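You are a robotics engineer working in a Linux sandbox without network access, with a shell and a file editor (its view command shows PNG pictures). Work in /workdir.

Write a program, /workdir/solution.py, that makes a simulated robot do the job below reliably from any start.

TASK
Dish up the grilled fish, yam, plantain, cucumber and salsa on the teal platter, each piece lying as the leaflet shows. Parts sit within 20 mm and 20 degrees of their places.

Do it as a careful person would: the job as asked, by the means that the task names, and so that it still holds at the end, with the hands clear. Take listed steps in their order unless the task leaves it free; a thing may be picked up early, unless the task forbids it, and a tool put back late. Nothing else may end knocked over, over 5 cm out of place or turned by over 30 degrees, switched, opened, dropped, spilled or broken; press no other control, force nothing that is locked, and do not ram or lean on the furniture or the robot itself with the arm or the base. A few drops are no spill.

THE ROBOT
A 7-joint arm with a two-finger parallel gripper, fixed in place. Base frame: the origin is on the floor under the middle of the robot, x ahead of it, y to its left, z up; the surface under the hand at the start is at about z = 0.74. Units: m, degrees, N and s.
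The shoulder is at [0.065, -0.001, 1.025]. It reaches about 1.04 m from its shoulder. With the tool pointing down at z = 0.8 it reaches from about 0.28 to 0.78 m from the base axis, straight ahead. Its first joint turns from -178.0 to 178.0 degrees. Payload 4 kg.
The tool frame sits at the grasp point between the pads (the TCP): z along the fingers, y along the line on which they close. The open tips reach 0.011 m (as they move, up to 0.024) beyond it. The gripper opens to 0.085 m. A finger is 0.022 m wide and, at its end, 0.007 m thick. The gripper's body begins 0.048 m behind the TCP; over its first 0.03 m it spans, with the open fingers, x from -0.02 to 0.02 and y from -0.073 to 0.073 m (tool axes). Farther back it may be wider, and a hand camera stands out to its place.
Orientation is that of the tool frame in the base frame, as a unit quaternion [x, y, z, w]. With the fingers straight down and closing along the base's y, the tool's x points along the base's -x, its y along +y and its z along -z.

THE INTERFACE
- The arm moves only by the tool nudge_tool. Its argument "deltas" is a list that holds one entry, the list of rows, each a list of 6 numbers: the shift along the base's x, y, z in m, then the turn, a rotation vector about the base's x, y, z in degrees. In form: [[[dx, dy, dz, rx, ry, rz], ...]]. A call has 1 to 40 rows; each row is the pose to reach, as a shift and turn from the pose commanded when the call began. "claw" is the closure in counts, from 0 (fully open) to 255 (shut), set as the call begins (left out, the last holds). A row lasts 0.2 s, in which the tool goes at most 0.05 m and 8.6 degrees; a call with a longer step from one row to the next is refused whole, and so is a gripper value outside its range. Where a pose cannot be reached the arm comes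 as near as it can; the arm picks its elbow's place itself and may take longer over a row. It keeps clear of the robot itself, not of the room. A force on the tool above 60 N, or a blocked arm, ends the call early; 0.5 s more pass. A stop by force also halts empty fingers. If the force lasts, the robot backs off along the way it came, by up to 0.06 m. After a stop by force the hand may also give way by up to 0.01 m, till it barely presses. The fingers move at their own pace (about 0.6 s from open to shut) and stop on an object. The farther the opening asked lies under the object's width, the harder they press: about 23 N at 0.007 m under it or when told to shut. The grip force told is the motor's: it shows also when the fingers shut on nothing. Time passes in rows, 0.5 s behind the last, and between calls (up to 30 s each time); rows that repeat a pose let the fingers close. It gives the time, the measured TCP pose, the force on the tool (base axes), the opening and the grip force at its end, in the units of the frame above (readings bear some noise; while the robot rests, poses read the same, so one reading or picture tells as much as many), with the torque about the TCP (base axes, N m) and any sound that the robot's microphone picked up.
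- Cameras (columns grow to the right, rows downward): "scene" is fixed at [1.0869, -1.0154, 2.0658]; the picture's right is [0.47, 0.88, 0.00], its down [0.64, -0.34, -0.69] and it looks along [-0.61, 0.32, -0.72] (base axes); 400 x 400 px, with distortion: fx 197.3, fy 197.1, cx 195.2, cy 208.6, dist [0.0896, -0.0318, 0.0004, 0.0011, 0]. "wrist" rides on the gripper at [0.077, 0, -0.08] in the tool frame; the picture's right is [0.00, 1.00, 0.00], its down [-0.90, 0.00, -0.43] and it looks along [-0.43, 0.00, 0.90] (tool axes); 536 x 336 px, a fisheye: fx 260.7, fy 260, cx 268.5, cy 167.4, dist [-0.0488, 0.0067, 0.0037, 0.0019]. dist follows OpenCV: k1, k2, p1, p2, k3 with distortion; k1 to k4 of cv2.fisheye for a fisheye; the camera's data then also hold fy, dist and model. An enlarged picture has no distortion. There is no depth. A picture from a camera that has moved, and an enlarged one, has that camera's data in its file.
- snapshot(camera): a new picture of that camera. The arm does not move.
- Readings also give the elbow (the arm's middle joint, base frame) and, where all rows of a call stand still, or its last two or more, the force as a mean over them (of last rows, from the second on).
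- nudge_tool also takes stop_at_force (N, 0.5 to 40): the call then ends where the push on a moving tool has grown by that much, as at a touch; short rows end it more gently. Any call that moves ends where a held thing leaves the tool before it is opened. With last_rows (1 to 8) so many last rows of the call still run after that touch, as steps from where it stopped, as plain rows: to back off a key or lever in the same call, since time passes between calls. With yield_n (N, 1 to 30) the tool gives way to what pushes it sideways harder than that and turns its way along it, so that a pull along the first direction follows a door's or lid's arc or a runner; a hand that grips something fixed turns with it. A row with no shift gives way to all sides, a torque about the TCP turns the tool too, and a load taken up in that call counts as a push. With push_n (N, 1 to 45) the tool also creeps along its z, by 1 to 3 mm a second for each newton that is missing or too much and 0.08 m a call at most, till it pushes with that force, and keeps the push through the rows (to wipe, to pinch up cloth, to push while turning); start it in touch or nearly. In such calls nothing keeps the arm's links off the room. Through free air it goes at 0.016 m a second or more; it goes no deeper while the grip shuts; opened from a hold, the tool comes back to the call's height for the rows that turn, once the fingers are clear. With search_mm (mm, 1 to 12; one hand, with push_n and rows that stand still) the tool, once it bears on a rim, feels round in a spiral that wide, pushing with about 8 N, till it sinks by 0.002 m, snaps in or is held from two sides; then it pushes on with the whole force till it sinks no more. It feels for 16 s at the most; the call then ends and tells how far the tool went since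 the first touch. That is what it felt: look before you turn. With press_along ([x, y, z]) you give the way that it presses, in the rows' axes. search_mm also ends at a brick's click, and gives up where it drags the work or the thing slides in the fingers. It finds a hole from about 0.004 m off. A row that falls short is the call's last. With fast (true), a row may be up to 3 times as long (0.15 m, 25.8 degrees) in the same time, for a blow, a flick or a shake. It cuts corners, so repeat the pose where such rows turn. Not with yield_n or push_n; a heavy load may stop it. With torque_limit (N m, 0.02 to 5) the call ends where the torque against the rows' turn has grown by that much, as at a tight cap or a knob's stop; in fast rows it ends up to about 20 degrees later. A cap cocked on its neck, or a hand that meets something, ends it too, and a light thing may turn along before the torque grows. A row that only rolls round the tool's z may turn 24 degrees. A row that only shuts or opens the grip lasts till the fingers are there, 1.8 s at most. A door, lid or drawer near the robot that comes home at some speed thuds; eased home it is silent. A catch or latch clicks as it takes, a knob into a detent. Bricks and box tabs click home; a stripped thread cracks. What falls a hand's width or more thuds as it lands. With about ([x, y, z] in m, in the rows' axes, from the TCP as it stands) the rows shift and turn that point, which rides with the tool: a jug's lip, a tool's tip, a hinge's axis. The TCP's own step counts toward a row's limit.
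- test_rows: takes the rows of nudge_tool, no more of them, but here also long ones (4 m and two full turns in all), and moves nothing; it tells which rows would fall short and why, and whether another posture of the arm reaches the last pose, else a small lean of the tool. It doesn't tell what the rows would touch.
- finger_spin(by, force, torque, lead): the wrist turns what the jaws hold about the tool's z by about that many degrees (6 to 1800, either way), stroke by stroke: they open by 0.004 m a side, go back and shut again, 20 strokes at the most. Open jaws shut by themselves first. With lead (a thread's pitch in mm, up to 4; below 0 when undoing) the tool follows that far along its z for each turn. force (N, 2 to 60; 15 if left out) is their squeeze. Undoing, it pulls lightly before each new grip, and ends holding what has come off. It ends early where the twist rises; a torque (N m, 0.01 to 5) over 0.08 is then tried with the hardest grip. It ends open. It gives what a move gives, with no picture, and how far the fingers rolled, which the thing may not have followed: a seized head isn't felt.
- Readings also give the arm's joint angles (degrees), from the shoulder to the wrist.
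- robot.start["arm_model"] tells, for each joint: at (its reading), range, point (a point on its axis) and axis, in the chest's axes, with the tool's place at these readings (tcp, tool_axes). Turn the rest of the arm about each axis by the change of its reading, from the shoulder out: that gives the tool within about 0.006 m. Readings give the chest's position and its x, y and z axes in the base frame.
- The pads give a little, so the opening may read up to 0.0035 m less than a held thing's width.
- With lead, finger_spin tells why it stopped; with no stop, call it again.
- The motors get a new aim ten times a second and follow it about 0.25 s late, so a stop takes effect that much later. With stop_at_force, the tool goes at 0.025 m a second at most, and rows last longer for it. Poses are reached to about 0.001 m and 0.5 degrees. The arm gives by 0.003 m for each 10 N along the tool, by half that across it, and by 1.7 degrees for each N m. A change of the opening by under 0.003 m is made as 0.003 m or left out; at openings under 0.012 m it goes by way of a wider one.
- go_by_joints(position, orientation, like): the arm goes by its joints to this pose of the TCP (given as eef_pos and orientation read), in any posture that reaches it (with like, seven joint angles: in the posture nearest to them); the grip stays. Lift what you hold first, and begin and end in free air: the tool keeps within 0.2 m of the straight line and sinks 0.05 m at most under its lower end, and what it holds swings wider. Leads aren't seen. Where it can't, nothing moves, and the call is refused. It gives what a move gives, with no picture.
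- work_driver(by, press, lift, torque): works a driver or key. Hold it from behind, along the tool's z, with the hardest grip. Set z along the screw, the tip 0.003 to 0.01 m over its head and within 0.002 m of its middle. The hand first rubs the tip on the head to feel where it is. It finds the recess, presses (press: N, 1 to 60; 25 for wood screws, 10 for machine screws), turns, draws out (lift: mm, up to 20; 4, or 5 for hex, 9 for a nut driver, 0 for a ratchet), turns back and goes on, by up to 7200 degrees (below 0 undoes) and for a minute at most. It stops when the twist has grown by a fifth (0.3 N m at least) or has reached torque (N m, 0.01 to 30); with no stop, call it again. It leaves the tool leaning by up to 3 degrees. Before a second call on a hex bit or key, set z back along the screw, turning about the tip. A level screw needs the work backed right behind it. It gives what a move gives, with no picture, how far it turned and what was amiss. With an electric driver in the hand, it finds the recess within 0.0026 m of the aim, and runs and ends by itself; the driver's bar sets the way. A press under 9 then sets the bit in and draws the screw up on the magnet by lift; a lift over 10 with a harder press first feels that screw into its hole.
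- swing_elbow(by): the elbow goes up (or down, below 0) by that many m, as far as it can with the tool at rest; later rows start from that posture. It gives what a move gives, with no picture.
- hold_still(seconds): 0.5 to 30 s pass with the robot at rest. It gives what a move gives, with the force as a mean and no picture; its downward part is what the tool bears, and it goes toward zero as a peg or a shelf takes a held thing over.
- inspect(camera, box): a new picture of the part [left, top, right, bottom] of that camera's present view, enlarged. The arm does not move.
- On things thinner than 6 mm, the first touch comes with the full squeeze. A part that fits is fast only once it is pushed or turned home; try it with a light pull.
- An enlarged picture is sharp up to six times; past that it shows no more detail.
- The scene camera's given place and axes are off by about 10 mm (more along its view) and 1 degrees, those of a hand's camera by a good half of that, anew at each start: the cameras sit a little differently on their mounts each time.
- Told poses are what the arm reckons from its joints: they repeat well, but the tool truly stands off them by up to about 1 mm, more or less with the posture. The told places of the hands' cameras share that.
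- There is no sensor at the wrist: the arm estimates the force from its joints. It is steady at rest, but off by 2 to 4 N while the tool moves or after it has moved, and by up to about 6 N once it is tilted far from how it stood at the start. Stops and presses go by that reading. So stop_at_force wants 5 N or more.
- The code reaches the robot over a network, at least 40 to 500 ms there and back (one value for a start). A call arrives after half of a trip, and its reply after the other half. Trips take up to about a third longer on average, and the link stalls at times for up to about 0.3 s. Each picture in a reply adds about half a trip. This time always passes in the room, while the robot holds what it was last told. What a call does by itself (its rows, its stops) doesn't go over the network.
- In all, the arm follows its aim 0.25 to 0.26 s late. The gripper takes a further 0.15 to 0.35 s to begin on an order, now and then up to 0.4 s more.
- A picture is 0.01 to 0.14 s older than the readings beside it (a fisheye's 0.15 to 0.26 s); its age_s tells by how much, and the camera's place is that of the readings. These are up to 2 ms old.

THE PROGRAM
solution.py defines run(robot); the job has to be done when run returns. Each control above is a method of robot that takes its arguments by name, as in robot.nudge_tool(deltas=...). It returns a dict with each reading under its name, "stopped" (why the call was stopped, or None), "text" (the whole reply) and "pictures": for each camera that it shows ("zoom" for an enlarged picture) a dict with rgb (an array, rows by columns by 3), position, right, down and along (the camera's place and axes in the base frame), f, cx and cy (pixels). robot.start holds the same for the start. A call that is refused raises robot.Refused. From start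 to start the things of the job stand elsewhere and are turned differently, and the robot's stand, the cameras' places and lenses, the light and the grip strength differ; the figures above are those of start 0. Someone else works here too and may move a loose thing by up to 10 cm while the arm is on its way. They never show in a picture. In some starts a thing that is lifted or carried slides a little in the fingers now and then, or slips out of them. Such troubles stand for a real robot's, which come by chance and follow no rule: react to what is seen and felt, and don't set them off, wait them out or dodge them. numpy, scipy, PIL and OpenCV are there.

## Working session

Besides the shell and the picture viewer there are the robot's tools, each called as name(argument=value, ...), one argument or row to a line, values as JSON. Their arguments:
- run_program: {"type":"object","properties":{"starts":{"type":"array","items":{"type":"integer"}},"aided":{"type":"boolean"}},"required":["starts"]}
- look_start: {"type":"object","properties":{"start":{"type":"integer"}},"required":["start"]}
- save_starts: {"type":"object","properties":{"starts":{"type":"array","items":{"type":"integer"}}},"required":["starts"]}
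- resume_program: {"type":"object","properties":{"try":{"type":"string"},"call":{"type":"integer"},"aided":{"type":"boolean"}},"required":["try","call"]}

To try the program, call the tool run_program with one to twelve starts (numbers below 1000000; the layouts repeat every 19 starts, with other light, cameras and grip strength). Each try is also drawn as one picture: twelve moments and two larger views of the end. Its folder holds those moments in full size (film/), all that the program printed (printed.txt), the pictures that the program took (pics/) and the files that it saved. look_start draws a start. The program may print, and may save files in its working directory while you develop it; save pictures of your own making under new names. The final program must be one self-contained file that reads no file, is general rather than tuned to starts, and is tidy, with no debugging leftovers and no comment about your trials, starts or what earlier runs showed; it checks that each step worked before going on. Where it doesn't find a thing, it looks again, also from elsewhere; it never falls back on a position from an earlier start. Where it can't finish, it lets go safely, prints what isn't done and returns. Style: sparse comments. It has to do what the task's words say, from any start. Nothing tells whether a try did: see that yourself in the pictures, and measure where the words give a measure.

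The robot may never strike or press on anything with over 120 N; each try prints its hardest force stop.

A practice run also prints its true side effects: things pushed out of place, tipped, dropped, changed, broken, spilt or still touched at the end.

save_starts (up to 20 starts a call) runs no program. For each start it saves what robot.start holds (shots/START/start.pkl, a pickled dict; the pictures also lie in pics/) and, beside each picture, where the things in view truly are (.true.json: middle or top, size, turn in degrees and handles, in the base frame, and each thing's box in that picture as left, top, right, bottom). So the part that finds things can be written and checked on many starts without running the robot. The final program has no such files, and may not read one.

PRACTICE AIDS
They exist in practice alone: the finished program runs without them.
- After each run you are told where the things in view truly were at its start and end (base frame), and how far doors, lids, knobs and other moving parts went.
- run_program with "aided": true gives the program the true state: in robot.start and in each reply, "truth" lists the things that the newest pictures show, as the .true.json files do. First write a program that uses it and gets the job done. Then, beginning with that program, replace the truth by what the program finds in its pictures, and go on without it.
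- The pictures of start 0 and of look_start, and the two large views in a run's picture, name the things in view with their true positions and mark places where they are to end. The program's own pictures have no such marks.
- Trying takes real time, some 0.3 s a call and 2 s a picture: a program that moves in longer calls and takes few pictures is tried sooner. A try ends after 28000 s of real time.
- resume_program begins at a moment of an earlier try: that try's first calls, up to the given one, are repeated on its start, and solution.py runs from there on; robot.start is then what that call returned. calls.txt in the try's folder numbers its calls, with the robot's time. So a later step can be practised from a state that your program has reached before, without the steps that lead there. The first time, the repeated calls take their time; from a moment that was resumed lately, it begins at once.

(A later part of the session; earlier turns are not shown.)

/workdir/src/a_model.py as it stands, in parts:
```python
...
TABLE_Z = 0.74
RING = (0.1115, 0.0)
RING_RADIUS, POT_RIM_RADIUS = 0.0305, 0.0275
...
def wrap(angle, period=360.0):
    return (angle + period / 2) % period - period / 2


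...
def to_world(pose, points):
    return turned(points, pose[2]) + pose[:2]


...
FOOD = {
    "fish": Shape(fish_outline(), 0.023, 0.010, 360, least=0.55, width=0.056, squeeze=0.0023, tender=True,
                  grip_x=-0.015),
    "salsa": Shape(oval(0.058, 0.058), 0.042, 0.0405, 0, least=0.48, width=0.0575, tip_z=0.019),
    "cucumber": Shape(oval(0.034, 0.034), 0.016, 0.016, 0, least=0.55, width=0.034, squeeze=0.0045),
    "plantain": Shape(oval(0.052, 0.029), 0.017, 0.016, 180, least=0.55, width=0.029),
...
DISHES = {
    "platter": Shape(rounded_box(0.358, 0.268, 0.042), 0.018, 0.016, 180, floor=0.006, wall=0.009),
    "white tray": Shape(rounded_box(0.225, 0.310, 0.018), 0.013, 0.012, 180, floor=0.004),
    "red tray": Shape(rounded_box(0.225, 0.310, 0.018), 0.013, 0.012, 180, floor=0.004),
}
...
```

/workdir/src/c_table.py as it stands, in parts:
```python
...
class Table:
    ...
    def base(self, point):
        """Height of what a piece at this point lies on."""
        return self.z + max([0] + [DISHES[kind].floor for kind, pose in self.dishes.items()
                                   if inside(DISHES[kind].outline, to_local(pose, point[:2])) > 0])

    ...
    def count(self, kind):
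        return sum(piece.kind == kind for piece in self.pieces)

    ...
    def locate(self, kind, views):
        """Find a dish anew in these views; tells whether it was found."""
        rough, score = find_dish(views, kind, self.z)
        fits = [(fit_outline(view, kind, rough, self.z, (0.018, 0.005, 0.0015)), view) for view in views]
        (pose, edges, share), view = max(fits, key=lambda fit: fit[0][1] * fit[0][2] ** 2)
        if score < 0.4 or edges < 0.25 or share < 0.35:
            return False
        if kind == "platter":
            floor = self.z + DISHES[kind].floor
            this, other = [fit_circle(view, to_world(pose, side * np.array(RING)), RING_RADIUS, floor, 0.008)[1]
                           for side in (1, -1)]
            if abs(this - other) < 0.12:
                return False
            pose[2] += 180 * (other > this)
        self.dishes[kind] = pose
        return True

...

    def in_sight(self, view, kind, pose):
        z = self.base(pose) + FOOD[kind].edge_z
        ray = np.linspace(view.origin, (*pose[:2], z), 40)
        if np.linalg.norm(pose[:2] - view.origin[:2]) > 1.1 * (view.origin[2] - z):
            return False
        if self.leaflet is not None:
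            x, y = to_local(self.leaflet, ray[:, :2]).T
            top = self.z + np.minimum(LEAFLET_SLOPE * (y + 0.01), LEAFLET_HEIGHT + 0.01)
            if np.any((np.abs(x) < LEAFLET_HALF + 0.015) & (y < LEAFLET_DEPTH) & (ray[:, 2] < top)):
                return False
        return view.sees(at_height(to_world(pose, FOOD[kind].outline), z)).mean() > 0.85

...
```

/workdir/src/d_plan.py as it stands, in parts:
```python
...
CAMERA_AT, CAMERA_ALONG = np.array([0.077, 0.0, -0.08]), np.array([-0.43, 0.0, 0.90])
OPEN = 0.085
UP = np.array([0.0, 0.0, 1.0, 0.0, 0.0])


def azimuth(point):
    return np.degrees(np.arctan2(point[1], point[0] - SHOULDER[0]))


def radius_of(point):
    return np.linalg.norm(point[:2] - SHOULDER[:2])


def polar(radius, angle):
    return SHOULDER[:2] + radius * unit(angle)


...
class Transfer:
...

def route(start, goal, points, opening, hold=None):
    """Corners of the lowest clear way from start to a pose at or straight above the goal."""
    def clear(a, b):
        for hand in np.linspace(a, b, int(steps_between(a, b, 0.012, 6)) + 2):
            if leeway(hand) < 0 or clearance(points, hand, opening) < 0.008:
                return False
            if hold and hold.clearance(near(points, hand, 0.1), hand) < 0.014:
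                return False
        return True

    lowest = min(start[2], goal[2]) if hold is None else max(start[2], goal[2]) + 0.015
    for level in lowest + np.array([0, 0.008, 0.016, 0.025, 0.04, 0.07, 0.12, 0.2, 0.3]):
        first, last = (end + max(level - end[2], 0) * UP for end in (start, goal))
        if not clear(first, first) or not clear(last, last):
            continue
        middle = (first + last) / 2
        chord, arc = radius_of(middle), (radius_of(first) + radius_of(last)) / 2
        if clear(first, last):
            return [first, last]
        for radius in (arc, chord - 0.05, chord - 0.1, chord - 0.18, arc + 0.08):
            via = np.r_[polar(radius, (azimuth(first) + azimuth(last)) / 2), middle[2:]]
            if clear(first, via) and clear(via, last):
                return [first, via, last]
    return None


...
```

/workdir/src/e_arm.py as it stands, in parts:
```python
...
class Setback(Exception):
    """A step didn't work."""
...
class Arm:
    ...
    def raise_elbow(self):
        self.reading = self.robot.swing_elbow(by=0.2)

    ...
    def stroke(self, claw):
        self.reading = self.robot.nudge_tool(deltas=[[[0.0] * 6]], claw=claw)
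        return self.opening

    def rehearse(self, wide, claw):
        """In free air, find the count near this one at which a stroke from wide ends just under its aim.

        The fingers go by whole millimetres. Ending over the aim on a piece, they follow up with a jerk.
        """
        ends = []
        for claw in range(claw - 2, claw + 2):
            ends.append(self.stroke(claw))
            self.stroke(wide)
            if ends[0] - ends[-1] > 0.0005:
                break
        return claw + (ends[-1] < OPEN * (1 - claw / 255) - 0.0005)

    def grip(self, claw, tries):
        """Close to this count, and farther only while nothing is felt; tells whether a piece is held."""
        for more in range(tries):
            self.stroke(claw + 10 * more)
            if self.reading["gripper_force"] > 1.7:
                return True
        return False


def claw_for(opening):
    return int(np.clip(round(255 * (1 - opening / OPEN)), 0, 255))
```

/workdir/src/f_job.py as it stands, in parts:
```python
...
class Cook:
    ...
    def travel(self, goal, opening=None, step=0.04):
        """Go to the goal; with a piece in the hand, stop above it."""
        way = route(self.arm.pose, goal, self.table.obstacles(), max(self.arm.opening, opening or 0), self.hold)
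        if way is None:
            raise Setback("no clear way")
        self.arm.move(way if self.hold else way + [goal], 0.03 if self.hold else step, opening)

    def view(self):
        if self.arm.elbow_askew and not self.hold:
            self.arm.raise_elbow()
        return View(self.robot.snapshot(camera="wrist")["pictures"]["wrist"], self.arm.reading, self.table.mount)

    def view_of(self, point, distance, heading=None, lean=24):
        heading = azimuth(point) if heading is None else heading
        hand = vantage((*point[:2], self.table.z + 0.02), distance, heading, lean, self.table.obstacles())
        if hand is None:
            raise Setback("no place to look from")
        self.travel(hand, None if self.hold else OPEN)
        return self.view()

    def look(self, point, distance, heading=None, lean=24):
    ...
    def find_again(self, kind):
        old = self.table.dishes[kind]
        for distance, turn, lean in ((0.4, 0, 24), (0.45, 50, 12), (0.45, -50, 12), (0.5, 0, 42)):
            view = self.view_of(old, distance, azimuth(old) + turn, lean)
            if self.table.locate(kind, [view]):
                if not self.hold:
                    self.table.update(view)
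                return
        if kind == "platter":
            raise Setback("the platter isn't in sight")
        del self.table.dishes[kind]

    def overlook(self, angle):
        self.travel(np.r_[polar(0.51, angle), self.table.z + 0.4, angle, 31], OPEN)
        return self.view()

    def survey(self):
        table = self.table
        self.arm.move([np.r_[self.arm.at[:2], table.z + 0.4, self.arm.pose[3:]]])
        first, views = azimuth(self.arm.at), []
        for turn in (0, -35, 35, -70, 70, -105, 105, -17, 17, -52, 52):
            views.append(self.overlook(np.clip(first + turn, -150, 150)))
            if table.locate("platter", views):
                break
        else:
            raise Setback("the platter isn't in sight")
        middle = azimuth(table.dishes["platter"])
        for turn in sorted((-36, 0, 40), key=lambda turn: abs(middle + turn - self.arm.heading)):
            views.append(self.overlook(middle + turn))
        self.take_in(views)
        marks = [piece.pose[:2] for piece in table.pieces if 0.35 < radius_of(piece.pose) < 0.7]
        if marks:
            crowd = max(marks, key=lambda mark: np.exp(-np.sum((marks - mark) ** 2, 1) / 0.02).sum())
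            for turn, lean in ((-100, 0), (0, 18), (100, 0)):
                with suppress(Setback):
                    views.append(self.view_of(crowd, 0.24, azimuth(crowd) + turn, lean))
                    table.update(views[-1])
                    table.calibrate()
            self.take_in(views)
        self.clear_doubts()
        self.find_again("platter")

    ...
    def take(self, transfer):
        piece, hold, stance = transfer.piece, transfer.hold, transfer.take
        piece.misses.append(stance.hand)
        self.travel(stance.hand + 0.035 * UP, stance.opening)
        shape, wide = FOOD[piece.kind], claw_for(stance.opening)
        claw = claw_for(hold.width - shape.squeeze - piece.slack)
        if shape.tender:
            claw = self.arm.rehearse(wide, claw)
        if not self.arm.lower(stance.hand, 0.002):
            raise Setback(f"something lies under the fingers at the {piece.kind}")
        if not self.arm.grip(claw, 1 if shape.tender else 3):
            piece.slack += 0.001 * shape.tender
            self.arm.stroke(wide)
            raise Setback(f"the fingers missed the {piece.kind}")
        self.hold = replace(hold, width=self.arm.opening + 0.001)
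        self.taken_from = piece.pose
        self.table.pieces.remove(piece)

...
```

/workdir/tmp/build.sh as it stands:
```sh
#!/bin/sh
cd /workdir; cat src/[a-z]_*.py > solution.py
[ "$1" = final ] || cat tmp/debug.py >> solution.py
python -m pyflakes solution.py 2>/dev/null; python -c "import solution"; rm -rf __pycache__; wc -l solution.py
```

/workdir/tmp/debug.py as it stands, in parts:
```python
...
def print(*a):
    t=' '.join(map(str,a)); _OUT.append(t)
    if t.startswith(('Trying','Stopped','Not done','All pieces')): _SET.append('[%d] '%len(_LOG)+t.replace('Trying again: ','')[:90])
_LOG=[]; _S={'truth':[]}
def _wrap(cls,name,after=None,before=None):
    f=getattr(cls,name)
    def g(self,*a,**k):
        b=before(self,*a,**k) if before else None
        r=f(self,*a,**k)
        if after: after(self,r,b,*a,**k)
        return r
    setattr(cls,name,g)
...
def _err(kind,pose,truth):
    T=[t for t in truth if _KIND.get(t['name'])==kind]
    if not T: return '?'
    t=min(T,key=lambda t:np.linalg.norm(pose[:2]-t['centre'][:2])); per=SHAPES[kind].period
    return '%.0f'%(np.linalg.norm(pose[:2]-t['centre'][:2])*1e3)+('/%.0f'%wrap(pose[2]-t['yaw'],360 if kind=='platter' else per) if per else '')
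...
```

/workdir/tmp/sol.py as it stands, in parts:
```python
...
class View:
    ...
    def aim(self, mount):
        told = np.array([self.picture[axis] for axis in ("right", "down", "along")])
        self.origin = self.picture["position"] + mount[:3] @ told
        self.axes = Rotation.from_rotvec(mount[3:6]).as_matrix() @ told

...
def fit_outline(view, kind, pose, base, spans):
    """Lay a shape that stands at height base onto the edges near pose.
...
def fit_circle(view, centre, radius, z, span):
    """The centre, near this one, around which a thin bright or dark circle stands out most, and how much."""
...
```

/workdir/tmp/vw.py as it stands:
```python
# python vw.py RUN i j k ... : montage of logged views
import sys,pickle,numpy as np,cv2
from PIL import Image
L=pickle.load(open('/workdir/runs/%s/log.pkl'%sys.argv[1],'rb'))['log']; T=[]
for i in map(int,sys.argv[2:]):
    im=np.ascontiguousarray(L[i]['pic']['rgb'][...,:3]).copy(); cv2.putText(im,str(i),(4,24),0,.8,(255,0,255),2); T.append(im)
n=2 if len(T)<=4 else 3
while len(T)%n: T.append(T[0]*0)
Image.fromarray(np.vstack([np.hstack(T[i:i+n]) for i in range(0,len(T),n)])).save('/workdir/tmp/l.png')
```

```bash
cd /workdir; python - <<'E'
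def sub(f,a,b):
    s=open(f).read(); assert s.count(a)==1,(f,a,s.count(a)); open(f,'w').write(s.replace(a,b))
sub('src/d_plan.py','''    for level in lowest + np.array([0, 0.008, 0.016, 0.025, 0.04, 0.07, 0.12, 0.2, 0.3]):
''','''    for level in np.unique(np.minimum(lowest + np.array([0, 0.008, 0.016, 0.025, 0.04, 0.07, 0.12, 0.2, 0.3]), CEILING)):
''')
sub('src/d_plan.py','''        middle = (first + last) / 2
        chord, arc = radius_of(middle), (radius_of(first) + radius_of(last)) / 2
        if clear(first, last):
            return [first, last]
        for radius in (arc, chord - 0.05, chord - 0.1, chord - 0.18, arc + 0.08):
            via = np.r_[polar(radius, (azimuth(first) + azimuth(last)) / 2), middle[2:]]
            if clear(first, via) and clear(via, last):
                return [first, via, last]
''','''        for way in [[first, last], *(arc(first, last, bulge) for bulge in (0, -0.06, -0.12, -0.2, 0.08, 0.16))]:
            if all(map(clear, way, way[1:])):
                return way
''')
sub('src/d_plan.py','''def route(''','''def arc(first, last, bulge):
    """Corners of a way round the shoulder."""
    ends = [np.r_[radius_of(end), azimuth(end), end[2:]] for end in (first, last)]
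    corners = np.linspace(*ends, int(abs(ends[1][1] - ends[0][1]) / 45) + 3)
    corners[1:-1, 0] += bulge
    return [np.r_[polar(*corner[:2]), corner[2:]] for corner in corners]


def route(''')
sub('src/d_plan.py','OPEN = 0.085\n','OPEN = 0.085\nCEILING = TABLE_Z + 0.42\n')
sub('src/c_table.py','''        if kind == "platter":
            floor = self.z + DISHES[kind].floor
            this, other = [fit_circle(view, to_world(pose, side * np.array(RING)), RING_RADIUS, floor, 0.008)[1]
                           for side in (1, -1)]
            if abs(this - other) < 0.12:
                return False
''','''        if kind in self.dishes:
            pose[2] = self.dishes[kind][2] + wrap(pose[2] - self.dishes[kind][2], 180)
        elif kind == "platter":
            floor = self.z + DISHES[kind].floor
            this, other = [max(fit_circle(view, end, RING_RADIUS, floor, 0.008)[1] for view in views)
                           for end in to_world(pose, [RING, np.negative(RING)])]
            if abs(this - other) < 0.25:
                return False
''')
sub('src/c_table.py','(pose, edges, share), view = max(fits, key=lambda fit: fit[0][1] * fit[0][2] ** 2)','pose, edges, share = max(fits, key=lambda fit: fit[1] * fit[2] ** 2)')
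sub('src/c_table.py','fits = [(fit_outline(view, kind, rough, self.z, (0.018, 0.005, 0.0015)), view) for view in views]','fits = [fit_outline(view, kind, rough, self.z, (0.018, 0.005, 0.0015)) for view in views]')
sub('src/c_table.py','''    def in_sight(self''','''    def moved(self, piece, view):
        """Whether the view shows that the piece is no longer where it was."""
        pose, edges, share = fit_outline(view, piece.kind, piece.pose, self.base(piece.pose), (0.003, 0.001))
        return share > 0.3 and (edges < 0.25 or np.linalg.norm(pose[:2] - piece.pose[:2]) > 0.004)

    def in_sight(self''')
s=open('src/e_arm.py').read()
a=s.index('    def rehearse'); b=s.index('    def grip(')
s=s[:a]+'''    def rehearse(self, wide, near):
        """In free air, find the count at which a stroke from wide ends surely under its aim.

        The fingers go by whole millimetres. Where they end over the aim on a piece, they follow up with a jerk.
        Shutting them shifts those steps, which helps if the stroke could end on either of two.
        """
        for _ in range(6):
            ends = []
            for claw in range(near - 2, near + 2):
                ends.append(self.stroke(claw))
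                self.stroke(wide)
                if ends[0] - ends[-1] > 0.0005:
                    break
            if np.mean(ends[-2:]) - OPEN * (1 - claw / 255) > 0.00025:
                break
            self.stroke(255)
            self.stroke(wide)
        return claw

'''+s[b:]
open('src/e_arm.py','w').write(s)
sub('src/f_job.py','''        self.travel(stance.hand + 0.035 * UP, stance.opening)
        shape, wide = FOOD[piece.kind], claw_for(stance.opening)
        claw = claw_for(hold.width - shape.squeeze - piece.slack)
        if shape.tender:
            claw = self.arm.rehearse(wide, claw)
''','''        shape, wide = FOOD[piece.kind], claw_for(stance.opening)
        self.travel(stance.hand + 0.04 * UP, stance.opening)
        claw = claw_for(hold.width - shape.squeeze - piece.slack)
        if shape.tender:
            claw = self.arm.rehearse(wide, claw)
        if self.table.moved(piece, self.view()):
            raise Setback(f"the {piece.kind} has moved")
''')
sub('src/f_job.py','''            views.append(self.overlook(np.clip(first + turn, -150, 150)))
            if table.locate("platter", views):
                break
''','''            with suppress(Setback):
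                views.append(self.overlook(np.clip(first + turn, -150, 150)))
                if table.locate("platter", views):
                    break
''')
sub('src/f_job.py','''            views.append(self.overlook(middle + turn))
''','''            with suppress(Setback):
                views.append(self.overlook(middle + turn))
''')
sub('src/f_job.py','''    def view(self):
        if self.arm.elbow_askew and not self.hold:
            self.arm.raise_elbow()
''','''    def view(self):
''')
sub('src/f_job.py','''        self.travel(hand, None if self.hold else OPEN)
        return self.view()
''','''        return self.view_from(hand)
''')
sub('src/f_job.py','''        self.travel(np.r_[polar(0.51, angle), self.table.z + 0.4, angle, 31], OPEN)
        return self.view()
''','''        return self.view_from(np.r_[polar(0.51, angle), self.table.z + 0.4, angle, 31])
''')
sub('src/f_job.py','''    def view_of(''','''    def view_from(self, hand):
        self.travel(hand, None if self.hold else OPEN)
        if self.arm.elbow_askew and not self.hold:
            self.arm.raise_elbow()
        return self.view()

    def view_of(''')
sub('tmp/debug.py','''    if self.arm.elbow_askew and not self.hold:
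        q=self.arm.reading['joint angles'][:3]; self.arm.raise_elbow(); print(' elbow',q,self.arm.reading['joint angles'][:3])
''','')
open('tmp/debug.py','a').write('''
_wrap(Arm,'raise_elbow',lambda s,r,b:print(' elbow',b,s.reading['joint angles'][:3]),lambda s:s.reading['joint angles'][:3])
def _moved(s,r,b,p,v):
    pose,e,sh=fit_outline(v,p.kind,p.pose,s.base(p.pose),(0.003,0.001)); _LOG[v.n]['piece']=(p.kind,p.pose,s.base(p.pose))
    print(' hover',v.n,p.kind,r,'e%.2f sh%.2f d%.1f'%(e,sh,1e3*np.linalg.norm(pose[:2]-p.pose[:2])),'err',_err(p.kind,p.pose,v.truth),_err(p.kind,pose,v.truth))
_wrap(Table,'moved',_moved)
''')
E
tmp/build.sh
```

```text
1374 solution.py
```

run_program(
  starts=[10,11,12,13,8],
  aided=true,
)

```text
start 10: the program ran to its end; ended at 3794 s after 1199 calls; force stops 0; side effects: none; picture: runs/041_start10/film.png
truly, at the start (base frame, m): teal platter middle [0.387, 0.261, 0.749], turned -46.0 degrees; grilled fish middle [0.719, 0.13, 0.755], turned -45.0 degrees; grilled fish middle [0.662, 0.073, 0.755], turned -45.0 degrees; yam slice middle [0.27, 0.6, 0.753], turned 128.0 degrees; yam slice middle [0.377, 0.628, 0.749], turned -161.0 degrees; yam slice middle [0.172, 0.602, 0.753], turned -76.0 degrees; yam slice middle [0.155, 0.726, 0.749], turned -91.0 degrees; plantain slice middle [0.113, 0.536, 0.752], turned 45.0 degrees; plantain slice middle [0.158, 0.505, 0.752], turned 136.0 degrees; plantain slice middle [0.078, 0.45, 0.752], turned 59.0 degrees; plantain slice middle [0.092, 0.361, 0.748], turned 135.0 degrees; plantain slice middle [0.206, 0.412, 0.752], turned 60.0 degrees; cucumber slice middle [0.636, -0.03, 0.752], turned 140.0 degrees; cucumber slice middle [0.619, -0.091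, 0.752], turned -163.0 degrees; salsa pot middle [0.552, 0.061, 0.765], turned -24.0 degrees; fish platter leaflet middle [0.647, 0.482, 0.873], turned -44.0 degrees
truly, at the end (base frame, m): teal platter middle [0.387, 0.261, 0.749], turned -46.0 degrees; grilled fish middle [0.317, 0.278, 0.757], turned -46.0 degrees; grilled fish middle [0.372, 0.333, 0.757], turned -46.0 degrees; yam slice middle [0.382, 0.403, 0.755], turned 123.0 degrees; yam slice middle [0.531, 0.253, 0.755], turned 163.0 degrees; yam slice middle [0.431, 0.353, 0.755], turned -121.0 degrees; yam slice middle [0.48, 0.303, 0.755], turned -106.0 degrees; plantain slice middle [0.28, 0.237, 0.754], turned 7.0 degrees; plantain slice middle [0.235, 0.278, 0.754], turned -174.0 degrees; plantain slice middle [0.165, 0.36, 0.758], turned 47.0 degrees; plantain slice middle [0.321, 0.194, 0.754], turned 6.0 degrees; cucumber slice middle [0.468, 0.245, 0.754], turned -156.0 degrees; cucumber slice middle [0.4, 0.182, 0.754], turned -129.0 degrees; salsa pot middle [0.464, 0.182, 0.767], turned -20.0 degrees; fish platter leaflet middle [0.647, 0.482, 0.873], turned -44.0 degrees
gers missed the plantain
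[48] the plantain isn't where it was
[49] search
[57] the plantain isn't where it was
[58] search
[66] the plantain isn't where it was
[67] search
[75] the plantain isn't where it was
[77] the plantain isn't where it was
[78] search
[82] the plantain slipped out
[83] search
[91] the plantain isn't where it was
[92] search
[100] the plantain isn't where it was
[101] search
[109] the plantain isn't where it was
[110] search
[118] the plantain isn't where it was
[119] search
[128] the plantain isn't where it was
[129] search
[137] the plantain isn't where it was
[138] search
[146] the plantain isn't where it was
[147] search
[155] the plantain isn't where it was
[156] search
[164] the plantain isn't where it was
[165] search
[190] the plantain isn't where it was
[191] search
[199] the plantain isn't where it was
[200] search
[208] the plantain isn't where it was
[209] search
[217] the plantain isn't where it was
[218] search
[226] the plantain isn't where it was
[227] search
[235] the plantain isn't where it was
[236] search
[244] the plantain isn't where it was
[245] search
[253] the plantain isn't where it was
[254] search
[262] the plantain isn't where it was
[263] search
[271] the plantain isn't where it was
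[272] search
[280] the plantain isn't where it was
[281] search
[289] the plantain isn't where it was
[290] search
[298] the plantain isn't where it was
[299] search
[307] the plantain isn't where it was
[308] search
[316] the plantain isn't where it was
[317] search
[325] the plantain isn't where it was
[327] search
[335] the plantain isn't where it was
[336] search
[344] the plantain isn't where it was
[345] search
[353] the plantain isn't where it was
[354] search
[362] the plantain isn't where it was
[363] search
[371] the plantain isn't where it was
[372] search
[380] the plantain isn't where it was
[381] search
[389] the plantain isn't where it was
[390] search
[398] the plantain isn't where it was
[399] search
[407] the plantain isn't where it was
[408] search
[416] the plantain isn't where it was
[417] search
[425] the plantain isn't where it was
[426] search
[434] the plantain isn't where it was
[435] search
[443] the plantain isn't where it was
[444] search
[452] the plantain isn't where it was
[453] search
[461] the plantain isn't where it was
[462] search
[470] the plantain isn't where it was
[473] Not done: 2 x plantain not in place
cpu 1300 takes 15 TRUE f6/0 f5/0 s1 c2 c1 p4/0 p2/1 p2/0 p57/0 p116/0 y3 y4 y4 y6

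start 11: the program ran to its end; ended at 920 s after 359 calls; force stops 0; side effects: none; picture: runs/041_start11/film.png
truly, at the start (base frame, m): teal platter middle [0.348, 0.361, 0.749], turned -45.0 degrees; grilled fish middle [0.648, 0.201, 0.755], turned -45.0 degrees; grilled fish middle [0.591, 0.144, 0.755], turned -45.0 degrees; yam slice middle [0.247, 0.757, 0.749], turned -39.0 degrees; yam slice middle [0.106, 0.646, 0.753], turned -45.0 degrees; yam slice middle [0.17, 0.583, 0.753], turned -45.0 degrees; plantain slice middle [0.042, 0.607, 0.752], turned 45.0 degrees; plantain slice middle [0.086, 0.563, 0.752], turned 45.0 degrees; plantain slice middle [0.089, 0.468, 0.752], turned 141.0 degrees; plantain slice middle [0.009, 0.542, 0.752], turned -45.0 degrees; plantain slice middle [-0.005, 0.463, 0.748], turned 146.0 degrees; salsa pot middle [0.455, 0.088, 0.765], turned 101.0 degrees; white tray middle [0.112, 0.588, 0.746], turned -45.0 degrees
truly, at the end (base frame, m): teal platter middle [0.348, 0.361, 0.749], turned -45.0 degrees; grilled fish middle [0.278, 0.378, 0.757], turned -44.0 degrees; grilled fish middle [0.332, 0.433, 0.757], turned -45.0 degrees; yam slice middle [0.491, 0.356, 0.755], turned -53.0 degrees; yam slice middle [0.44, 0.405, 0.755], turned -49.0 degrees; yam slice middle [0.389, 0.454, 0.755], turned -109.0 degrees; yam slice middle [0.338, 0.503, 0.755], turned -69.0 degrees; plantain slice middle [0.322, 0.253, 0.754], turned 5.0 degrees; plantain slice middle [0.239, 0.336, 0.754], turned 7.0 degrees; plantain slice middle [0.198, 0.377, 0.754], turned -173.0 degrees; plantain slice middle [0.282, 0.295, 0.754], turned 9.0 degrees; plantain slice middle [0.366, 0.212, 0.754],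 turned 9.0 degrees; cucumber slice middle [0.429, 0.347, 0.754], turned 33.0 degrees; cucumber slice middle [0.361, 0.282, 0.754], turned -50.0 degrees; salsa pot middle [0.428, 0.284, 0.767], turned 97.0 degrees; fish platter leaflet middle [0.547, 0.579, 0.873], turned -44.0 degrees
[17] the arm stopped short (stopped in row 3: the held thing left the tool; the commanded pose 
[20] the arm stopped short (stopped in row 3: the held thing left the tool; the commanded pose 
[23] the arm stopped short (stopped in row 3: the held thing left the tool; the commanded pose 
[26] the arm stopped short (stopped in row 3: the held thing left the tool; the commanded pose 
[81] All pieces lie on the platter as the leaflet shows.
cpu 149 takes 18 TRUE f6/0 f4/1 s2 c1 c1 p1/0 p1/0 p1/2 p1/-2 p1/2 y2 y3 y4 y6

start 12: the program ran to its end; ended at 652 s after 240 calls; force stops 0; side effects: none; picture: runs/041_start12/film.png
truly, at the start (base frame, m): teal platter middle [0.457, 0.273, 0.749], turned -44.0 degrees; grilled fish middle [0.754, 0.095, 0.755], turned -45.0 degrees; grilled fish middle [0.697, 0.038, 0.755], turned -45.0 degrees; yam slice middle [0.26, 0.588, 0.753], turned -45.0 degrees; yam slice middle [0.346, 0.528, 0.753], turned 88.0 degrees; yam slice middle [0.138, 0.634, 0.749], turned -41.0 degrees; yam slice middle [0.276, 0.477, 0.753], turned -45.0 degrees; plantain slice middle [0.148, 0.501, 0.752], turned 45.0 degrees; plantain slice middle [0.192, 0.457, 0.752], turned 45.0 degrees; plantain slice middle [0.252, 0.418, 0.752], turned -25.0 degrees; plantain slice middle [0.115, 0.436, 0.752], turned -45.0 degrees; plantain slice middle [0.172, 0.38, 0.752], turned -45.0 degrees; cucumber slice middle [0.64, -0.004, 0.752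], turned -51.0 degrees; cucumber slice middle [0.638, -0.093, 0.752], turned -45.0 degrees; salsa pot middle [0.561, -0.024, 0.765], turned -59.0 degrees; red tray middle [0.68, 0.02, 0.746], turned -45.0 degrees
truly, at the end (base frame, m): teal platter middle [0.457, 0.273, 0.749], turned -44.0 degrees; grilled fish middle [0.386, 0.288, 0.757], turned -44.0 degrees; grilled fish middle [0.44, 0.344, 0.757], turned -45.0 degrees; yam slice middle [0.446, 0.415, 0.755], turned -59.0 degrees; yam slice middle [0.597, 0.266, 0.755], turned 65.0 degrees; yam slice middle [0.548, 0.315, 0.755], turned -65.0 degrees; yam slice middle [0.497, 0.366, 0.755], turned -49.0 degrees; plantain slice middle [0.306, 0.286, 0.754], turned 8.0 degrees; plantain slice middle [0.433, 0.164, 0.754], turned 8.0 degrees; plantain slice middle [0.478, 0.123, 0.754], turned -172.0 degrees; plantain slice middle [0.35, 0.246, 0.754], turned -171.0 degrees; plantain slice middle [0.392, 0.205, 0.754], turned -173.0 degrees; cucumber slice middle [0.537, 0.263, 0.754], turned -125.0 degrees; cucumber slice middle [0.471, 0.193, 0.754], turned -59.0 degrees; salsa pot middle [0.537, 0.196, 0.767], turned -63.0 degrees; fish platter leaflet middle [0.711, 0.432, 0.873], turned -36.0 degrees
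[66] All pieces lie on the platter as the leaflet shows.
cpu 103 takes 14 TRUE f6/-1 f5/0 s0 c2 c1 p2/0 p1/1 p0/-1 p1/0 p1/0 y3 y3 y2 y1

start 13: the program ran to its end; ended at 633 s after 238 calls; force stops 0; side effects: none; picture: runs/041_start13/film.png
truly, at the start (base frame, m): teal platter middle [0.391, 0.251, 0.749], turned -42.0 degrees; grilled fish middle [0.719, 0.13, 0.755], turned -45.0 degrees; grilled fish middle [0.662, 0.073, 0.755], turned -45.0 degrees; yam slice middle [0.301, 0.697, 0.749], turned 151.0 degrees; yam slice middle [0.33, 0.628, 0.749], turned 46.0 degrees; yam slice middle [0.177, 0.576, 0.753], turned -45.0 degrees; yam slice middle [0.24, 0.512, 0.753], turned -45.0 degrees; plantain slice middle [0.113, 0.536, 0.752], turned 45.0 degrees; plantain slice middle [0.157, 0.492, 0.752], turned 45.0 degrees; plantain slice middle [0.201, 0.448, 0.752], turned 45.0 degrees; plantain slice middle [0.08, 0.472, 0.752], turned -45.0 degrees; plantain slice middle [0.136, 0.415, 0.752], turned -45.0 degrees; cucumber slice middle [0.632, 0.001, 0.752], turned -85.0 degrees; cucumber slice middle [0.602, -0.058, 0.752], turned -45.0 degrees; salsa pot middle [0.523, 0.036, 0.765], turned 158.0 degrees; red tray middle [0.645, 0.055, 0.746], turned -45.0 degrees
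truly, at the end (base frame, m): teal platter middle [0.391, 0.251, 0.749], turned -42.0 degrees; grilled fish middle [0.32, 0.263, 0.757], turned -43.0 degrees; grilled fish middle [0.372, 0.321, 0.757], turned -42.0 degrees; yam slice middle [0.536, 0.249, 0.755], turned 149.0 degrees; yam slice middle [0.483, 0.296, 0.755], turned 63.0 degrees; yam slice middle [0.431, 0.345, 0.755], turned -57.0 degrees; yam slice middle [0.378, 0.392, 0.755], turned -57.0 degrees; plantain slice middle [0.329, 0.179, 0.754], turned 12.0 degrees; plantain slice middle [0.242, 0.258, 0.754], turned 8.0 degrees; plantain slice middle [0.285, 0.219, 0.754], turned 9.0 degrees; plantain slice middle [0.375, 0.14, 0.754], turned -169.0 degrees; plantain slice middle [0.418, 0.101, 0.754], turned -170.0 degrees; cucumber slice middle [0.473, 0.241, 0.754], turned -168.0 degrees; cucumber slice middle [0.408, 0.171, 0.754], turned -67.0 degrees; salsa pot middle [0.474, 0.176, 0.767], turned 155.0 degrees; fish platter leaflet middle [0.627, 0.511, 0.873], turned -43.0 degrees
[66] All pieces lie on the platter as the leaflet shows.
cpu 106 takes 14 TRUE f6/0 f5/-1 s0 c2 c1 p3/-2 p2/-1 p2/2 p3/1 p3/0 y5 y5 y4 y4

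start 8: the program ran to its end; ended at 596 s after 238 calls; force stops 0; side effects: none; picture: runs/041_start8/film.png
truly, at the start (base frame, m): teal platter middle [0.466, 0.403, 0.749], turned -41.0 degrees; grilled fish middle [0.754, 0.236, 0.755], turned -45.0 degrees; grilled fish middle [0.697, 0.179, 0.755], turned -45.0 degrees; yam slice middle [0.38, 0.792, 0.749], turned -129.0 degrees; yam slice middle [0.398, 0.701, 0.749], turned -142.0 degrees; yam slice middle [0.139, 0.767, 0.749], turned 37.0 degrees; yam slice middle [0.276, 0.618, 0.753], turned -45.0 degrees; plantain slice middle [0.148, 0.642, 0.752], turned 45.0 degrees; plantain slice middle [0.192, 0.598, 0.752], turned 45.0 degrees; plantain slice middle [0.236, 0.554, 0.752], turned 45.0 degrees; plantain slice middle [0.115, 0.578, 0.752], turned -45.0 degrees; plantain slice middle [0.172, 0.521, 0.752], turned -45.0 degrees; salsa pot middle [0.564, 0.112, 0.765], turned 90.0 degrees; white tray middle [0.218, 0.624, 0.746], turned -45.0 degrees
truly, at the end (base frame, m): teal platter middle [0.466, 0.403, 0.749], turned -41.0 degrees; grilled fish middle [0.396, 0.414, 0.757], turned -41.0 degrees; grilled fish middle [0.444, 0.473, 0.757], turned -42.0 degrees; yam slice middle [0.555, 0.45, 0.755], turned -120.0 degrees; yam slice middle [0.609, 0.405, 0.755], turned -153.0 degrees; yam slice middle [0.501, 0.498, 0.755], turned -24.0 degrees; yam slice middle [0.448, 0.544, 0.755], turned -67.0 degrees; plantain slice middle [0.448, 0.292, 0.754], turned 10.0 degrees; plantain slice middle [0.316, 0.409, 0.754], turned 11.0 degrees; plantain slice middle [0.404, 0.331, 0.754], turned 10.0 degrees; plantain slice middle [0.36, 0.37, 0.754], turned -166.0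 degrees; plantain slice middle [0.493, 0.254, 0.754], turned -170.0 degrees; cucumber slice middle [0.546, 0.397, 0.754], turned -127.0 degrees; cucumber slice middle [0.484, 0.324, 0.754], turned -56.0 degrees; salsa pot middle [0.55, 0.33, 0.767], turned 89.0 degrees
[67] All pieces lie on the platter as the leaflet shows.
cpu 117 takes 14 TRUE f5/-1 f4/0 s0 c2 c1 p1/0 p1/3 p1/-1 p2/-1 p1/-1 y3 y3 y2 y3
```

```bash
cd /workdir; grep -n -v "F0\.[0-9] dt\|locate" runs/041_start10/dbg.txt | awk '/TAKE.*plantain/{f=1} f' | cut -c1-170 | sed -n 18,62p; echo; grep -B9 -A8 "slipped out" runs/041_start10/dbg.txt | cut -c1-190; echo; grep -B6 "^Trying" runs/041_start11/dbg.txt | cut -c1-170 | grep "TAKE\|held\|SHORT\|stroke"
```

```text
157: view 35 n=14 p2/1 f2/1 p2/1 p2/-6
158: view 36 n=14 p1/-1 y1 p1/2
159:TAKE t=443 plantain [ 0.1139  0.5351 44.4491] cost 4.0 hold [0.0019 0.     0.    ] 6 1.2 hand [ 0.1126  0.5338  0.775  44.4491  6.    ] open 0.0490
160: hover 37 plantain False e0.79 sh1.00 d0.0 err 1/-1 1/-1
161: lower True [0.2322 0.1288 0.077 ] False
162:  stroke 178 25.7 +3.1 F7.9 dt1.3
163: held w0.0288 F7.9
164: lower True [0.5432 0.0035 0.677 ] True
165: letgo F10.2 w0.0288 [0.2778 0.2364 0.7767 6.6827 6.112 ]
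167: view 39 n=14 c0 p1/0 f2/0 p2/1 p2/4
168: view 40 n=14 p2/0 f2/0 p6/-0
169:TAKE t=490 plantain [ 0.2074  0.4112 60.    ] cost 14.8 hold [-0.002  0.     0.   ] -6 7.2 hand [ 0.2084  0.4129  0.78   60.     -6.    ] open 0.0490
170: hover 41 plantain False e0.75 sh1.00 d0.4 err 2/0 2/1
171: lower True [ 0.0176  0.1781 -0.123 ] False
172:  stroke 178 25.7 +3.1 F10.4 dt1.9
173: held w0.0288 F10.4
174: lower True [-0.1559  0.0097  0.777 ] True
175: letgo F9.7 w0.0288 [ 0.3223  0.1947  0.7818  6.5385 -5.9649]
177: dish white tray 43 0.23 0.24 False
178: view 43 n=14 c1 p1/-0 f2/0 f2/-0 p2/-0
179: view 44 n=14 f2/0 p1/1 p2/4 p2/4 p6/6
180:TAKE t=546 plantain [ 0.1656  0.362  46.6528] cost 13.8 hold [-0.0053  0.      0.    ] -18 8.5 hand [  0.1692   0.3658   0.7812  46.6528 -18.    ] open 0.0490
181: hover 45 plantain False e0.46 sh1.00 d3.7 err 6/6 9/3
182: lower True [ 0.0704 -0.2422 -0.1204] False
187:Trying again: the fingers missed the plantain
188: view 46 n=14 c1 f2/0 p2/4 p2/4 c1 p1/-0 y1 f2/-0 p1/1 p2/-0
189: view 47 n=13 f2/1 p2/3 p1/-1 p2/1 GONE plantain[ 0.1656  0.362  46.6528]
190:Trying again: the plantain isn't where it was
191: view 48 n=13 c1 c1 p2/3 p1/-0 p2/1 f2/1 f2/-0 p1/-1
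192:SEARCH 13 14
193: view 49 n=13 c1 p2/3 p2/1 p1/-1 p1/-0 y1 y1 f2/1
194: elbow [-44.3, 22.5, -78.4] [-18.8, 9.0, -39.6]
195: view 50 n=13 c1 c1 p1/-0 p2/1 p2/3 f2/1 f2/-0 p1/-1
196: view 51 n=13 y1 y1 p1/-1 y2 y1
197: view 52 n=13 
198: view 53 n=13 c1 f2/1 p2/3 p2/1 y1 f2/-0 c1 s2 p1/-1
199: view 54 n=13 y1 y1 y2
200: view 55 n=14 p1/-1 f2/-0 p2/-2
201: view 56 n=13 f2/1 p1/1 p2/2 p2/5 GONE plantain[ 0.1649  0.3598 45.    ]
202:Trying again: the plantain isn't where it was
203: view 57 n=13 c1 p2/2 c1 p2/5 p1/-0 f2/1 f2/-0 y1 p1/1
204:SEARCH 13 14
205: view 58 n=13 c1 p2/2 p2/5 p1/1 p1/-0 f2/1 y1 y1
206: elbow [-43.0, 19.6, -74.6] [-42.0, 18.2, -72.3]
207: view 59 n=13 c1 c1 p1/-0 p2/5 p2/2 s2 f2/1 f2/-0 p1/1

 view 78 n=14 p2/3 p2/3 p1/0 y1 y1 y1 p4/-6
 view 79 n=14 f2/1 p1/0 p2/3 p2/4 p4/-0
TAKE t=863 plantain [ 0.1673  0.3587 46.6528] cost 6.7 hold [0. 0. 0.] 0 0.0 hand [ 0.1673  0.3587  0.772  46.6528  0.    ] open 0.0490
 hover 80 plantain False e0.34 sh1.00 d1.1 err 4/-0 5/-1
 lower True [ 0.106  -0.4062  0.5943] False
  stroke 178 25.7 +0.3 F0.2 dt1.3
  stroke 188 22.3 +0.2 F0.1 dt1.4
  stroke 198 19.0 +3.1 F7.8 dt1.4
 held w0.0221 F7.8
Trying again: the plantain slipped out
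 elbow [81.6, 4.2, 49.3] [81.6, 4.3, 49.3]
 view 82 n=13 c1 c1 s2 p1/-0 p2/4 f2/-0 p2/3
SEARCH 13 14
 view 83 n=13 c1 c1 p1/-0 s2 p2/4 f2/1 p2/3
 view 84 n=13 c1 c1 p1/-0 p2/4 p2/3 f2/1 f2/-0 p1/0
 view 85 n=13 y2 y2 p1/0 y2 y1
 view 86 n=13 
 view 87 n=13 c1 f2/1 p2/3 y2 p2/4 f2/-0 p1/0 c1 s2

  stroke 45 70.0 +0.4 F0.0 dt1.5
  stroke 95 53.3 +1.0 F3.3 dt1.4
 held w0.0543 F3.3
 SHORT [  0.6404   0.2115   0.7927 134.7833   5.9167] [  0.2681   0.3867   0.805  135.5539   6.    ] [6.5, 60.6, -26.2, 60.0, 19.0, 66.0, 105.9] stopped in row 3: the hel
Trying again: the arm stopped short (stopped in row 3: the held thing left the tool; the commanded pose is now the measured one)
  stroke 57 66.0 +0.4 F0.0 dt1.4
  stroke 95 53.3 +1.0 F3.1 dt1.4
 held w0.0543 F3.1
 SHORT [  0.6417   0.2108   0.7959 135.7642  12.0309] [  0.2694   0.3855   0.8058 135.5539  12.    ] [3.8, 63.4, -28.6, 54.7, 15.4, 71.2, 111.2] stopped in row 3: the hel
Trying again: the arm stopped short (stopped in row 3: the held thing left the tool; the commanded pose is now the measured one)
  stroke 57 66.0 +0.4 F0.0 dt1.4
  stroke 95 53.3 +1.5 F3.0 dt1.4
 held w0.0548 F3.0
 SHORT [  0.6413   0.2114   0.7929 135.2991  12.025 ] [  0.2694   0.3855   0.8058 135.5539  12.    ] [3.9, 63.5, -28.3, 55.1, 15.1, 70.7, 110.9] stopped in row 3: the hel
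Trying again: the arm stopped short (stopped in row 3: the held thing left the tool; the commanded pose is now the measured one)
  stroke 57 66.0 -0.4 F0.1 dt1.3
  stroke 93 54.0 +0.8 F2.0 dt1.4
 held w0.0548 F2.0
 SHORT [  0.6394   0.2143   0.7974 135.6359   5.9404] [  0.2681   0.3867   0.805  135.5539   6.    ] [6.7, 60.0, -26.0, 60.3, 18.5, 65.9, 106.7] stopped in row 3: the hel
Trying again: the arm stopped short (stopped in row 3: the held thing left the tool; the commanded pose is now the measured one)
```

```bash
cd /workdir; grep -h hover runs/041*/dbg.txt | awk '{k=$3; a[k]=a[k]" "substr($5,2)"/"substr($6,3)"/"substr($7,2)} END{for(k in a)print k,a[k]}'; grep -h "hover.*True" runs/041*/dbg.txt; grep -h -B1 "held w0.05[3-5]" runs/041*/dbg.txt | grep stroke | cut -c10-
```

```text
cucumber  0.94/1.00/0.2 0.96/1.00/0.0 0.95/1.00/0.2 0.94/1.00/0.0 0.94/1.00/0.4 0.94/1.00/0.4 0.95/1.00/0.5 0.94/1.00/0.3 0.95/1.00/0.4 0.94/1.00/0.2
plantain  0.76/1.00/0.3 0.74/1.00/0.0 0.79/1.00/0.0 0.75/1.00/0.4 0.46/1.00/3.7 0.34/1.00/1.1 0.72/1.00/1.5 0.78/1.00/0.0 0.72/1.00/0.8 0.73/1.00/0.6 0.59/1.00/0.3 0.73/1.00/0.7 0.78/1.00/0.4 0.69/1.00/0.6 0.74/1.00/0.6 0.79/1.00/0.6 0.74/1.00/0.6 0.79/1.00/0.3 0.76/1.00/0.6 0.73/1.00/0.9 0.72/1.00/0.8 0.73/1.00/1.0 0.81/1.00/0.7 0.74/1.00/1.1 0.74/1.00/1.5 0.74/1.00/0.8
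yam  0.59/1.00/1.8 0.65/1.00/0.8 0.61/1.00/1.8 0.63/1.00/1.2 0.67/1.00/0.4 0.64/1.00/0.2 0.66/1.00/1.3 0.59/1.00/1.1 0.71/1.00/0.8 0.69/1.00/1.1 0.59/1.00/0.8 0.64/1.00/1.1 0.67/1.00/0.3 0.71/1.00/0.4 0.60/1.00/0.4 0.60/1.00/1.2 0.68/1.00/0.8 0.59/1.00/0.2 0.70/1.00/1.2 0.67/1.00/0.5
fish  0.78/1.00/0.2 0.74/0.98/0.8 0.72/0.98/0.4 0.79/0.88/0.5 0.78/0.80/0.4 0.78/0.80/0.2 0.77/0.86/0.6 0.72/0.98/0.2 0.77/1.00/0.5 0.75/1.00/0.4 0.77/1.00/0.8 0.73/0.84/0.6 0.78/1.00/0.4 0.79/0.88/0.6
salsa  0.76/1.00/1.0 0.76/1.00/0.5 0.76/1.00/0.8 0.77/1.00/0.0 0.76/1.00/0.0
95 53.3 +1.1 F3.2 dt1.5
95 53.3 +1.5 F3.1 dt1.5
95 53.3 +1.5 F2.8 dt1.5
95 53.3 +1.0 F3.3 dt1.4
95 53.3 +1.0 F3.1 dt1.4
95 53.3 +1.5 F3.0 dt1.4
93 54.0 +0.8 F2.0 dt1.4
93 54.0 +1.2 F2.9 dt1.5
95 53.3 +1.4 F3.6 dt1.4
93 54.0 +1.1 F4.0 dt1.5
95 53.3 +1.4 F3.7 dt1.4
95 53.3 +1.4 F4.1 dt1.3
95 53.3 +1.5 F3.8 dt1.2
95 53.3 +1.5 F3.4 dt1.0
```

```bash
cd /workdir; grep  "TAKE.*fish\|held w0.05[3-5]\|hover.*fish" runs/041_start11/dbg.txt | cut -c1-170; python tmp/vw.py 041_start10 44 45 47 80; cp tmp/l.png tmp/m.png; python - <<'E'
import pickle,numpy as np
L=pickle.load(open('runs/041_start10/log.pkl','rb'))['log']
last=None
for i,l in enumerate(L[:90]):
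    for t in l['truth']:
        if t['name']=='plantain slice' and np.linalg.norm(np.array(t['centre'][:2])-[.13,.36])<.06:
            s=(np.round(t['centre'],3).tolist(),round(t['yaw']),t.get('tilt'))
            if s!=last: print(i,s)
            last=s
L=pickle.load(open('runs/041_start11/log.pkl','rb'))['log']
last=None
for i,l in enumerate(L[:32]):
    for t in l['truth']:
        if t['name']=='grilled fish' and np.linalg.norm(np.array(t['centre'][:2])-[.648,.2])<.04:
            s=(np.round(t['centre'],4).tolist(),round(t['yaw']),t.get('tilt'),t['size'])
            if s!=last: print(i,s)
            last=s
E
python tmp/vw.py 041_start11 16 17 19 28
```

```text
TAKE t=163 fish [  0.5923   0.1449 315.6033] cost 4.6 hold [0.015 0.    0.   ] 0 0.0 hand [  0.5816   0.1554   0.7689 -44.3967   0.    ] open 0.0660
 hover 12 fish False e0.72 sh0.98 d0.4 err 2/1 2/1
 held w0.0548 F2.8
TAKE t=245 fish [  0.649    0.2012 314.7163] cost 7.5 hold [ -0.0134   0.     180.    ] 6 1.2 hand [  0.6396   0.2107   0.772  134.7163   6.    ] open 0.0700
 hover 16 fish False e0.79 sh0.88 d0.5 err 1/-0 1/-0
 held w0.0543 F3.3
TAKE t=277 fish [  0.6497   0.2028 315.6033] cost 8.2 hold [ -0.0116   0.     180.    ] 12 1.7 hand [  0.6414   0.211    0.7728 135.6033  12.    ] open 0.0660
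 hover 19 fish False e0.78 sh0.80 d0.4 err 1/-0 1/-1
 held w0.0543 F3.1
TAKE t=310 fish [  0.6496   0.2033 315.3554] cost 8.4 hold [ -0.0116   0.     180.    ] 12 1.7 hand [  0.6414   0.2114   0.7728 135.3554  12.    ] open 0.0660
 hover 22 fish False e0.78 sh0.80 d0.2 err 1/-1 1/-1
 held w0.0548 F3.0
TAKE t=342 fish [  0.6496   0.2045 315.8348] cost 9.6 hold [ -0.0134   0.     180.    ] 6 1.2 hand [  0.64     0.2139   0.772  135.8348   6.    ] open 0.0660
 hover 25 fish False e0.77 sh0.86 d0.6 err 2/-0 1/-0
 held w0.0548 F2.0
TAKE t=382 fish [  0.65     0.2046 316.2424] cost 10.0 hold [0.015 0.    0.   ] 0 0.8 hand [  0.6392   0.215    0.7709 -43.7576   0.    ] open 0.0660
 hover 28 fish False e0.72 sh0.98 d0.2 err 1/0 1/1
 held w0.0552 F2.9
0 ([0.092, 0.361, 0.748], 135, 0)
31 ([0.16, 0.365, 0.758], 41, 90)
31 ([0.092, 0.361, 0.748], 135, 0)
32 ([0.16, 0.365, 0.758], 41, 90)
32 ([0.092, 0.361, 0.748], 135, 0)
33 ([0.16, 0.365, 0.758], 41, 90)
33 ([0.092, 0.361, 0.748], 135, 0)
34 ([0.16, 0.365, 0.758], 41, 90)
34 ([0.092, 0.361, 0.748], 135, 0)
35 ([0.16, 0.365, 0.758], 41, 90)
35 ([0.092, 0.361, 0.748], 135, 0)
36 ([0.16, 0.365, 0.758], 41, 90)
36 ([0.092, 0.361, 0.748], 135, 0)
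37 ([0.16, 0.365, 0.758], 41, 90)
37 ([0.092, 0.361, 0.748], 135, 0)
38 ([0.16, 0.365, 0.758], 41, 90)
40 ([0.092, 0.361, 0.748], 135, 0)
41 ([0.16, 0.365, 0.758], 41, 90)
41 ([0.092, 0.361, 0.748], 135, 0)
42 ([0.16, 0.365, 0.758], 41, 90)
44 ([0.092, 0.361, 0.748], 135, 0)
45 ([0.16, 0.365, 0.758], 41, 90)
45 ([0.092, 0.361, 0.748], 135, 0)
46 ([0.164, 0.361, 0.758], 47, 90)
46 ([0.092, 0.361, 0.748], 135, 0)
47 ([0.164, 0.361, 0.758], 47, 90)
47 ([0.092, 0.361, 0.748], 135, 0)
48 ([0.164, 0.361, 0.758], 47, 90)
48 ([0.092, 0.361, 0.748], 135, 0)
49 ([0.164, 0.361, 0.758], 47, 90)
49 ([0.092, 0.361, 0.748], 135, 0)
50 ([0.164, 0.361, 0.758], 47, 90)
50 ([0.092, 0.361, 0.748], 135, 0)
51 ([0.164, 0.361, 0.758], 47, 90)
51 ([0.092, 0.361, 0.748], 135, 0)
52 ([0.164, 0.361, 0.758], 47, 90)
52 ([0.092, 0.361, 0.748], 135, 0)
53 ([0.164, 0.361, 0.758], 47, 90)
53 ([0.092, 0.361, 0.748], 135, 0)
54 ([0.164, 0.361, 0.758], 47, 90)
55 ([0.092, 0.361, 0.748], 135, 0)
56 ([0.164, 0.361, 0.758], 47, 90)
56 ([0.092, 0.361, 0.748], 135, 0)
57 ([0.164, 0.361, 0.758], 47, 90)
57 ([0.092, 0.361, 0.748], 135, 0)
58 ([0.164, 0.361, 0.758], 47, 90)
58 ([0.092, 0.361, 0.748], 135, 0)
59 ([0.164, 0.361, 0.758], 47, 90)
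59 ([0.092, 0.361, 0.748], 135, 0)
60 ([0.164, 0.361, 0.758], 47, 90)
60 ([0.092, 0.361, 0.748], 135, 0)
61 ([0.164, 0.361, 0.758], 47, 90)
61 ([0.092, 0.361, 0.748], 135, 0)
62 ([0.164, 0.361, 0.758], 47, 90)
62 ([0.092, 0.361, 0.748], 135, 0)
63 ([0.164, 0.361, 0.758], 47, 90)
64 ([0.092, 0.361, 0.748], 135, 0)
65 ([0.164, 0.361, 0.758], 47, 90)
65 ([0.092, 0.361, 0.748], 135, 0)
66 ([0.164, 0.361, 0.758], 47, 90)
66 ([0.092, 0.361, 0.748], 135, 0)
67 ([0.164, 0.361, 0.758], 47, 90)
67 ([0.092, 0.361, 0.748], 135, 0)
68 ([0.164, 0.361, 0.758], 47, 90)
68 ([0.092, 0.361, 0.748], 135, 0)
69 ([0.164, 0.361, 0.758], 47, 90)
69 ([0.092, 0.361, 0.748], 135, 0)
70 ([0.164, 0.361, 0.758], 47, 90)
70 ([0.092, 0.361, 0.748], 135, 0)
71 ([0.164, 0.361, 0.758], 47, 90)
71 ([0.092, 0.361, 0.748], 135, 0)
72 ([0.164, 0.361, 0.758], 47, 90)
73 ([0.092, 0.361, 0.748], 135, 0)
74 ([0.164, 0.361, 0.758], 47, 90)
74 ([0.092, 0.361, 0.748], 135, 0)
75 ([0.164, 0.361, 0.758], 47, 90)
75 ([0.092, 0.361, 0.748], 135, 0)
76 ([0.164, 0.361, 0.758], 47, 90)
76 ([0.092, 0.361, 0.748], 135, 0)
77 ([0.164, 0.361, 0.758], 47, 90)
77 ([0.092, 0.361, 0.748], 135, 0)
78 ([0.164, 0.361, 0.758], 47, 90)
78 ([0.092, 0.361, 0.748], 135, 0)
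79 ([0.164, 0.361, 0.758], 47, 90)
79 ([0.092, 0.361, 0.748], 135, 0)
80 ([0.164, 0.361, 0.758], 47, 90)
80 ([0.092, 0.361, 0.748], 135, 0)
81 ([0.165, 0.36, 0.758], 47, 90)
82 ([0.092, 0.361, 0.748], 135, 0)
83 ([0.165, 0.36, 0.758], 47, 90)
84 ([0.092, 0.361, 0.748], 135, 0)
85 ([0.165, 0.36, 0.758], 47, 90)
85 ([0.092, 0.361, 0.748], 135, 0)
86 ([0.165, 0.36, 0.758], 47, 90)
86 ([0.092, 0.361, 0.748], 135, 0)
87 ([0.165, 0.36, 0.758], 47, 90)
87 ([0.092, 0.361, 0.748], 135, 0)
88 ([0.165, 0.36, 0.758], 47, 90)
89 ([0.092, 0.361, 0.748], 135, 0)
0 ([0.648, 0.201, 0.755], -45, 0, [0.175, 0.057, 0.023])
17 ([0.649, 0.202, 0.755], -44, 0, [0.175, 0.057, 0.023])
23 ([0.649, 0.203, 0.755], -44, 0, [0.175, 0.057, 0.023])
26 ([0.649, 0.204, 0.755], -44, 0, [0.175, 0.057, 0.023])
```

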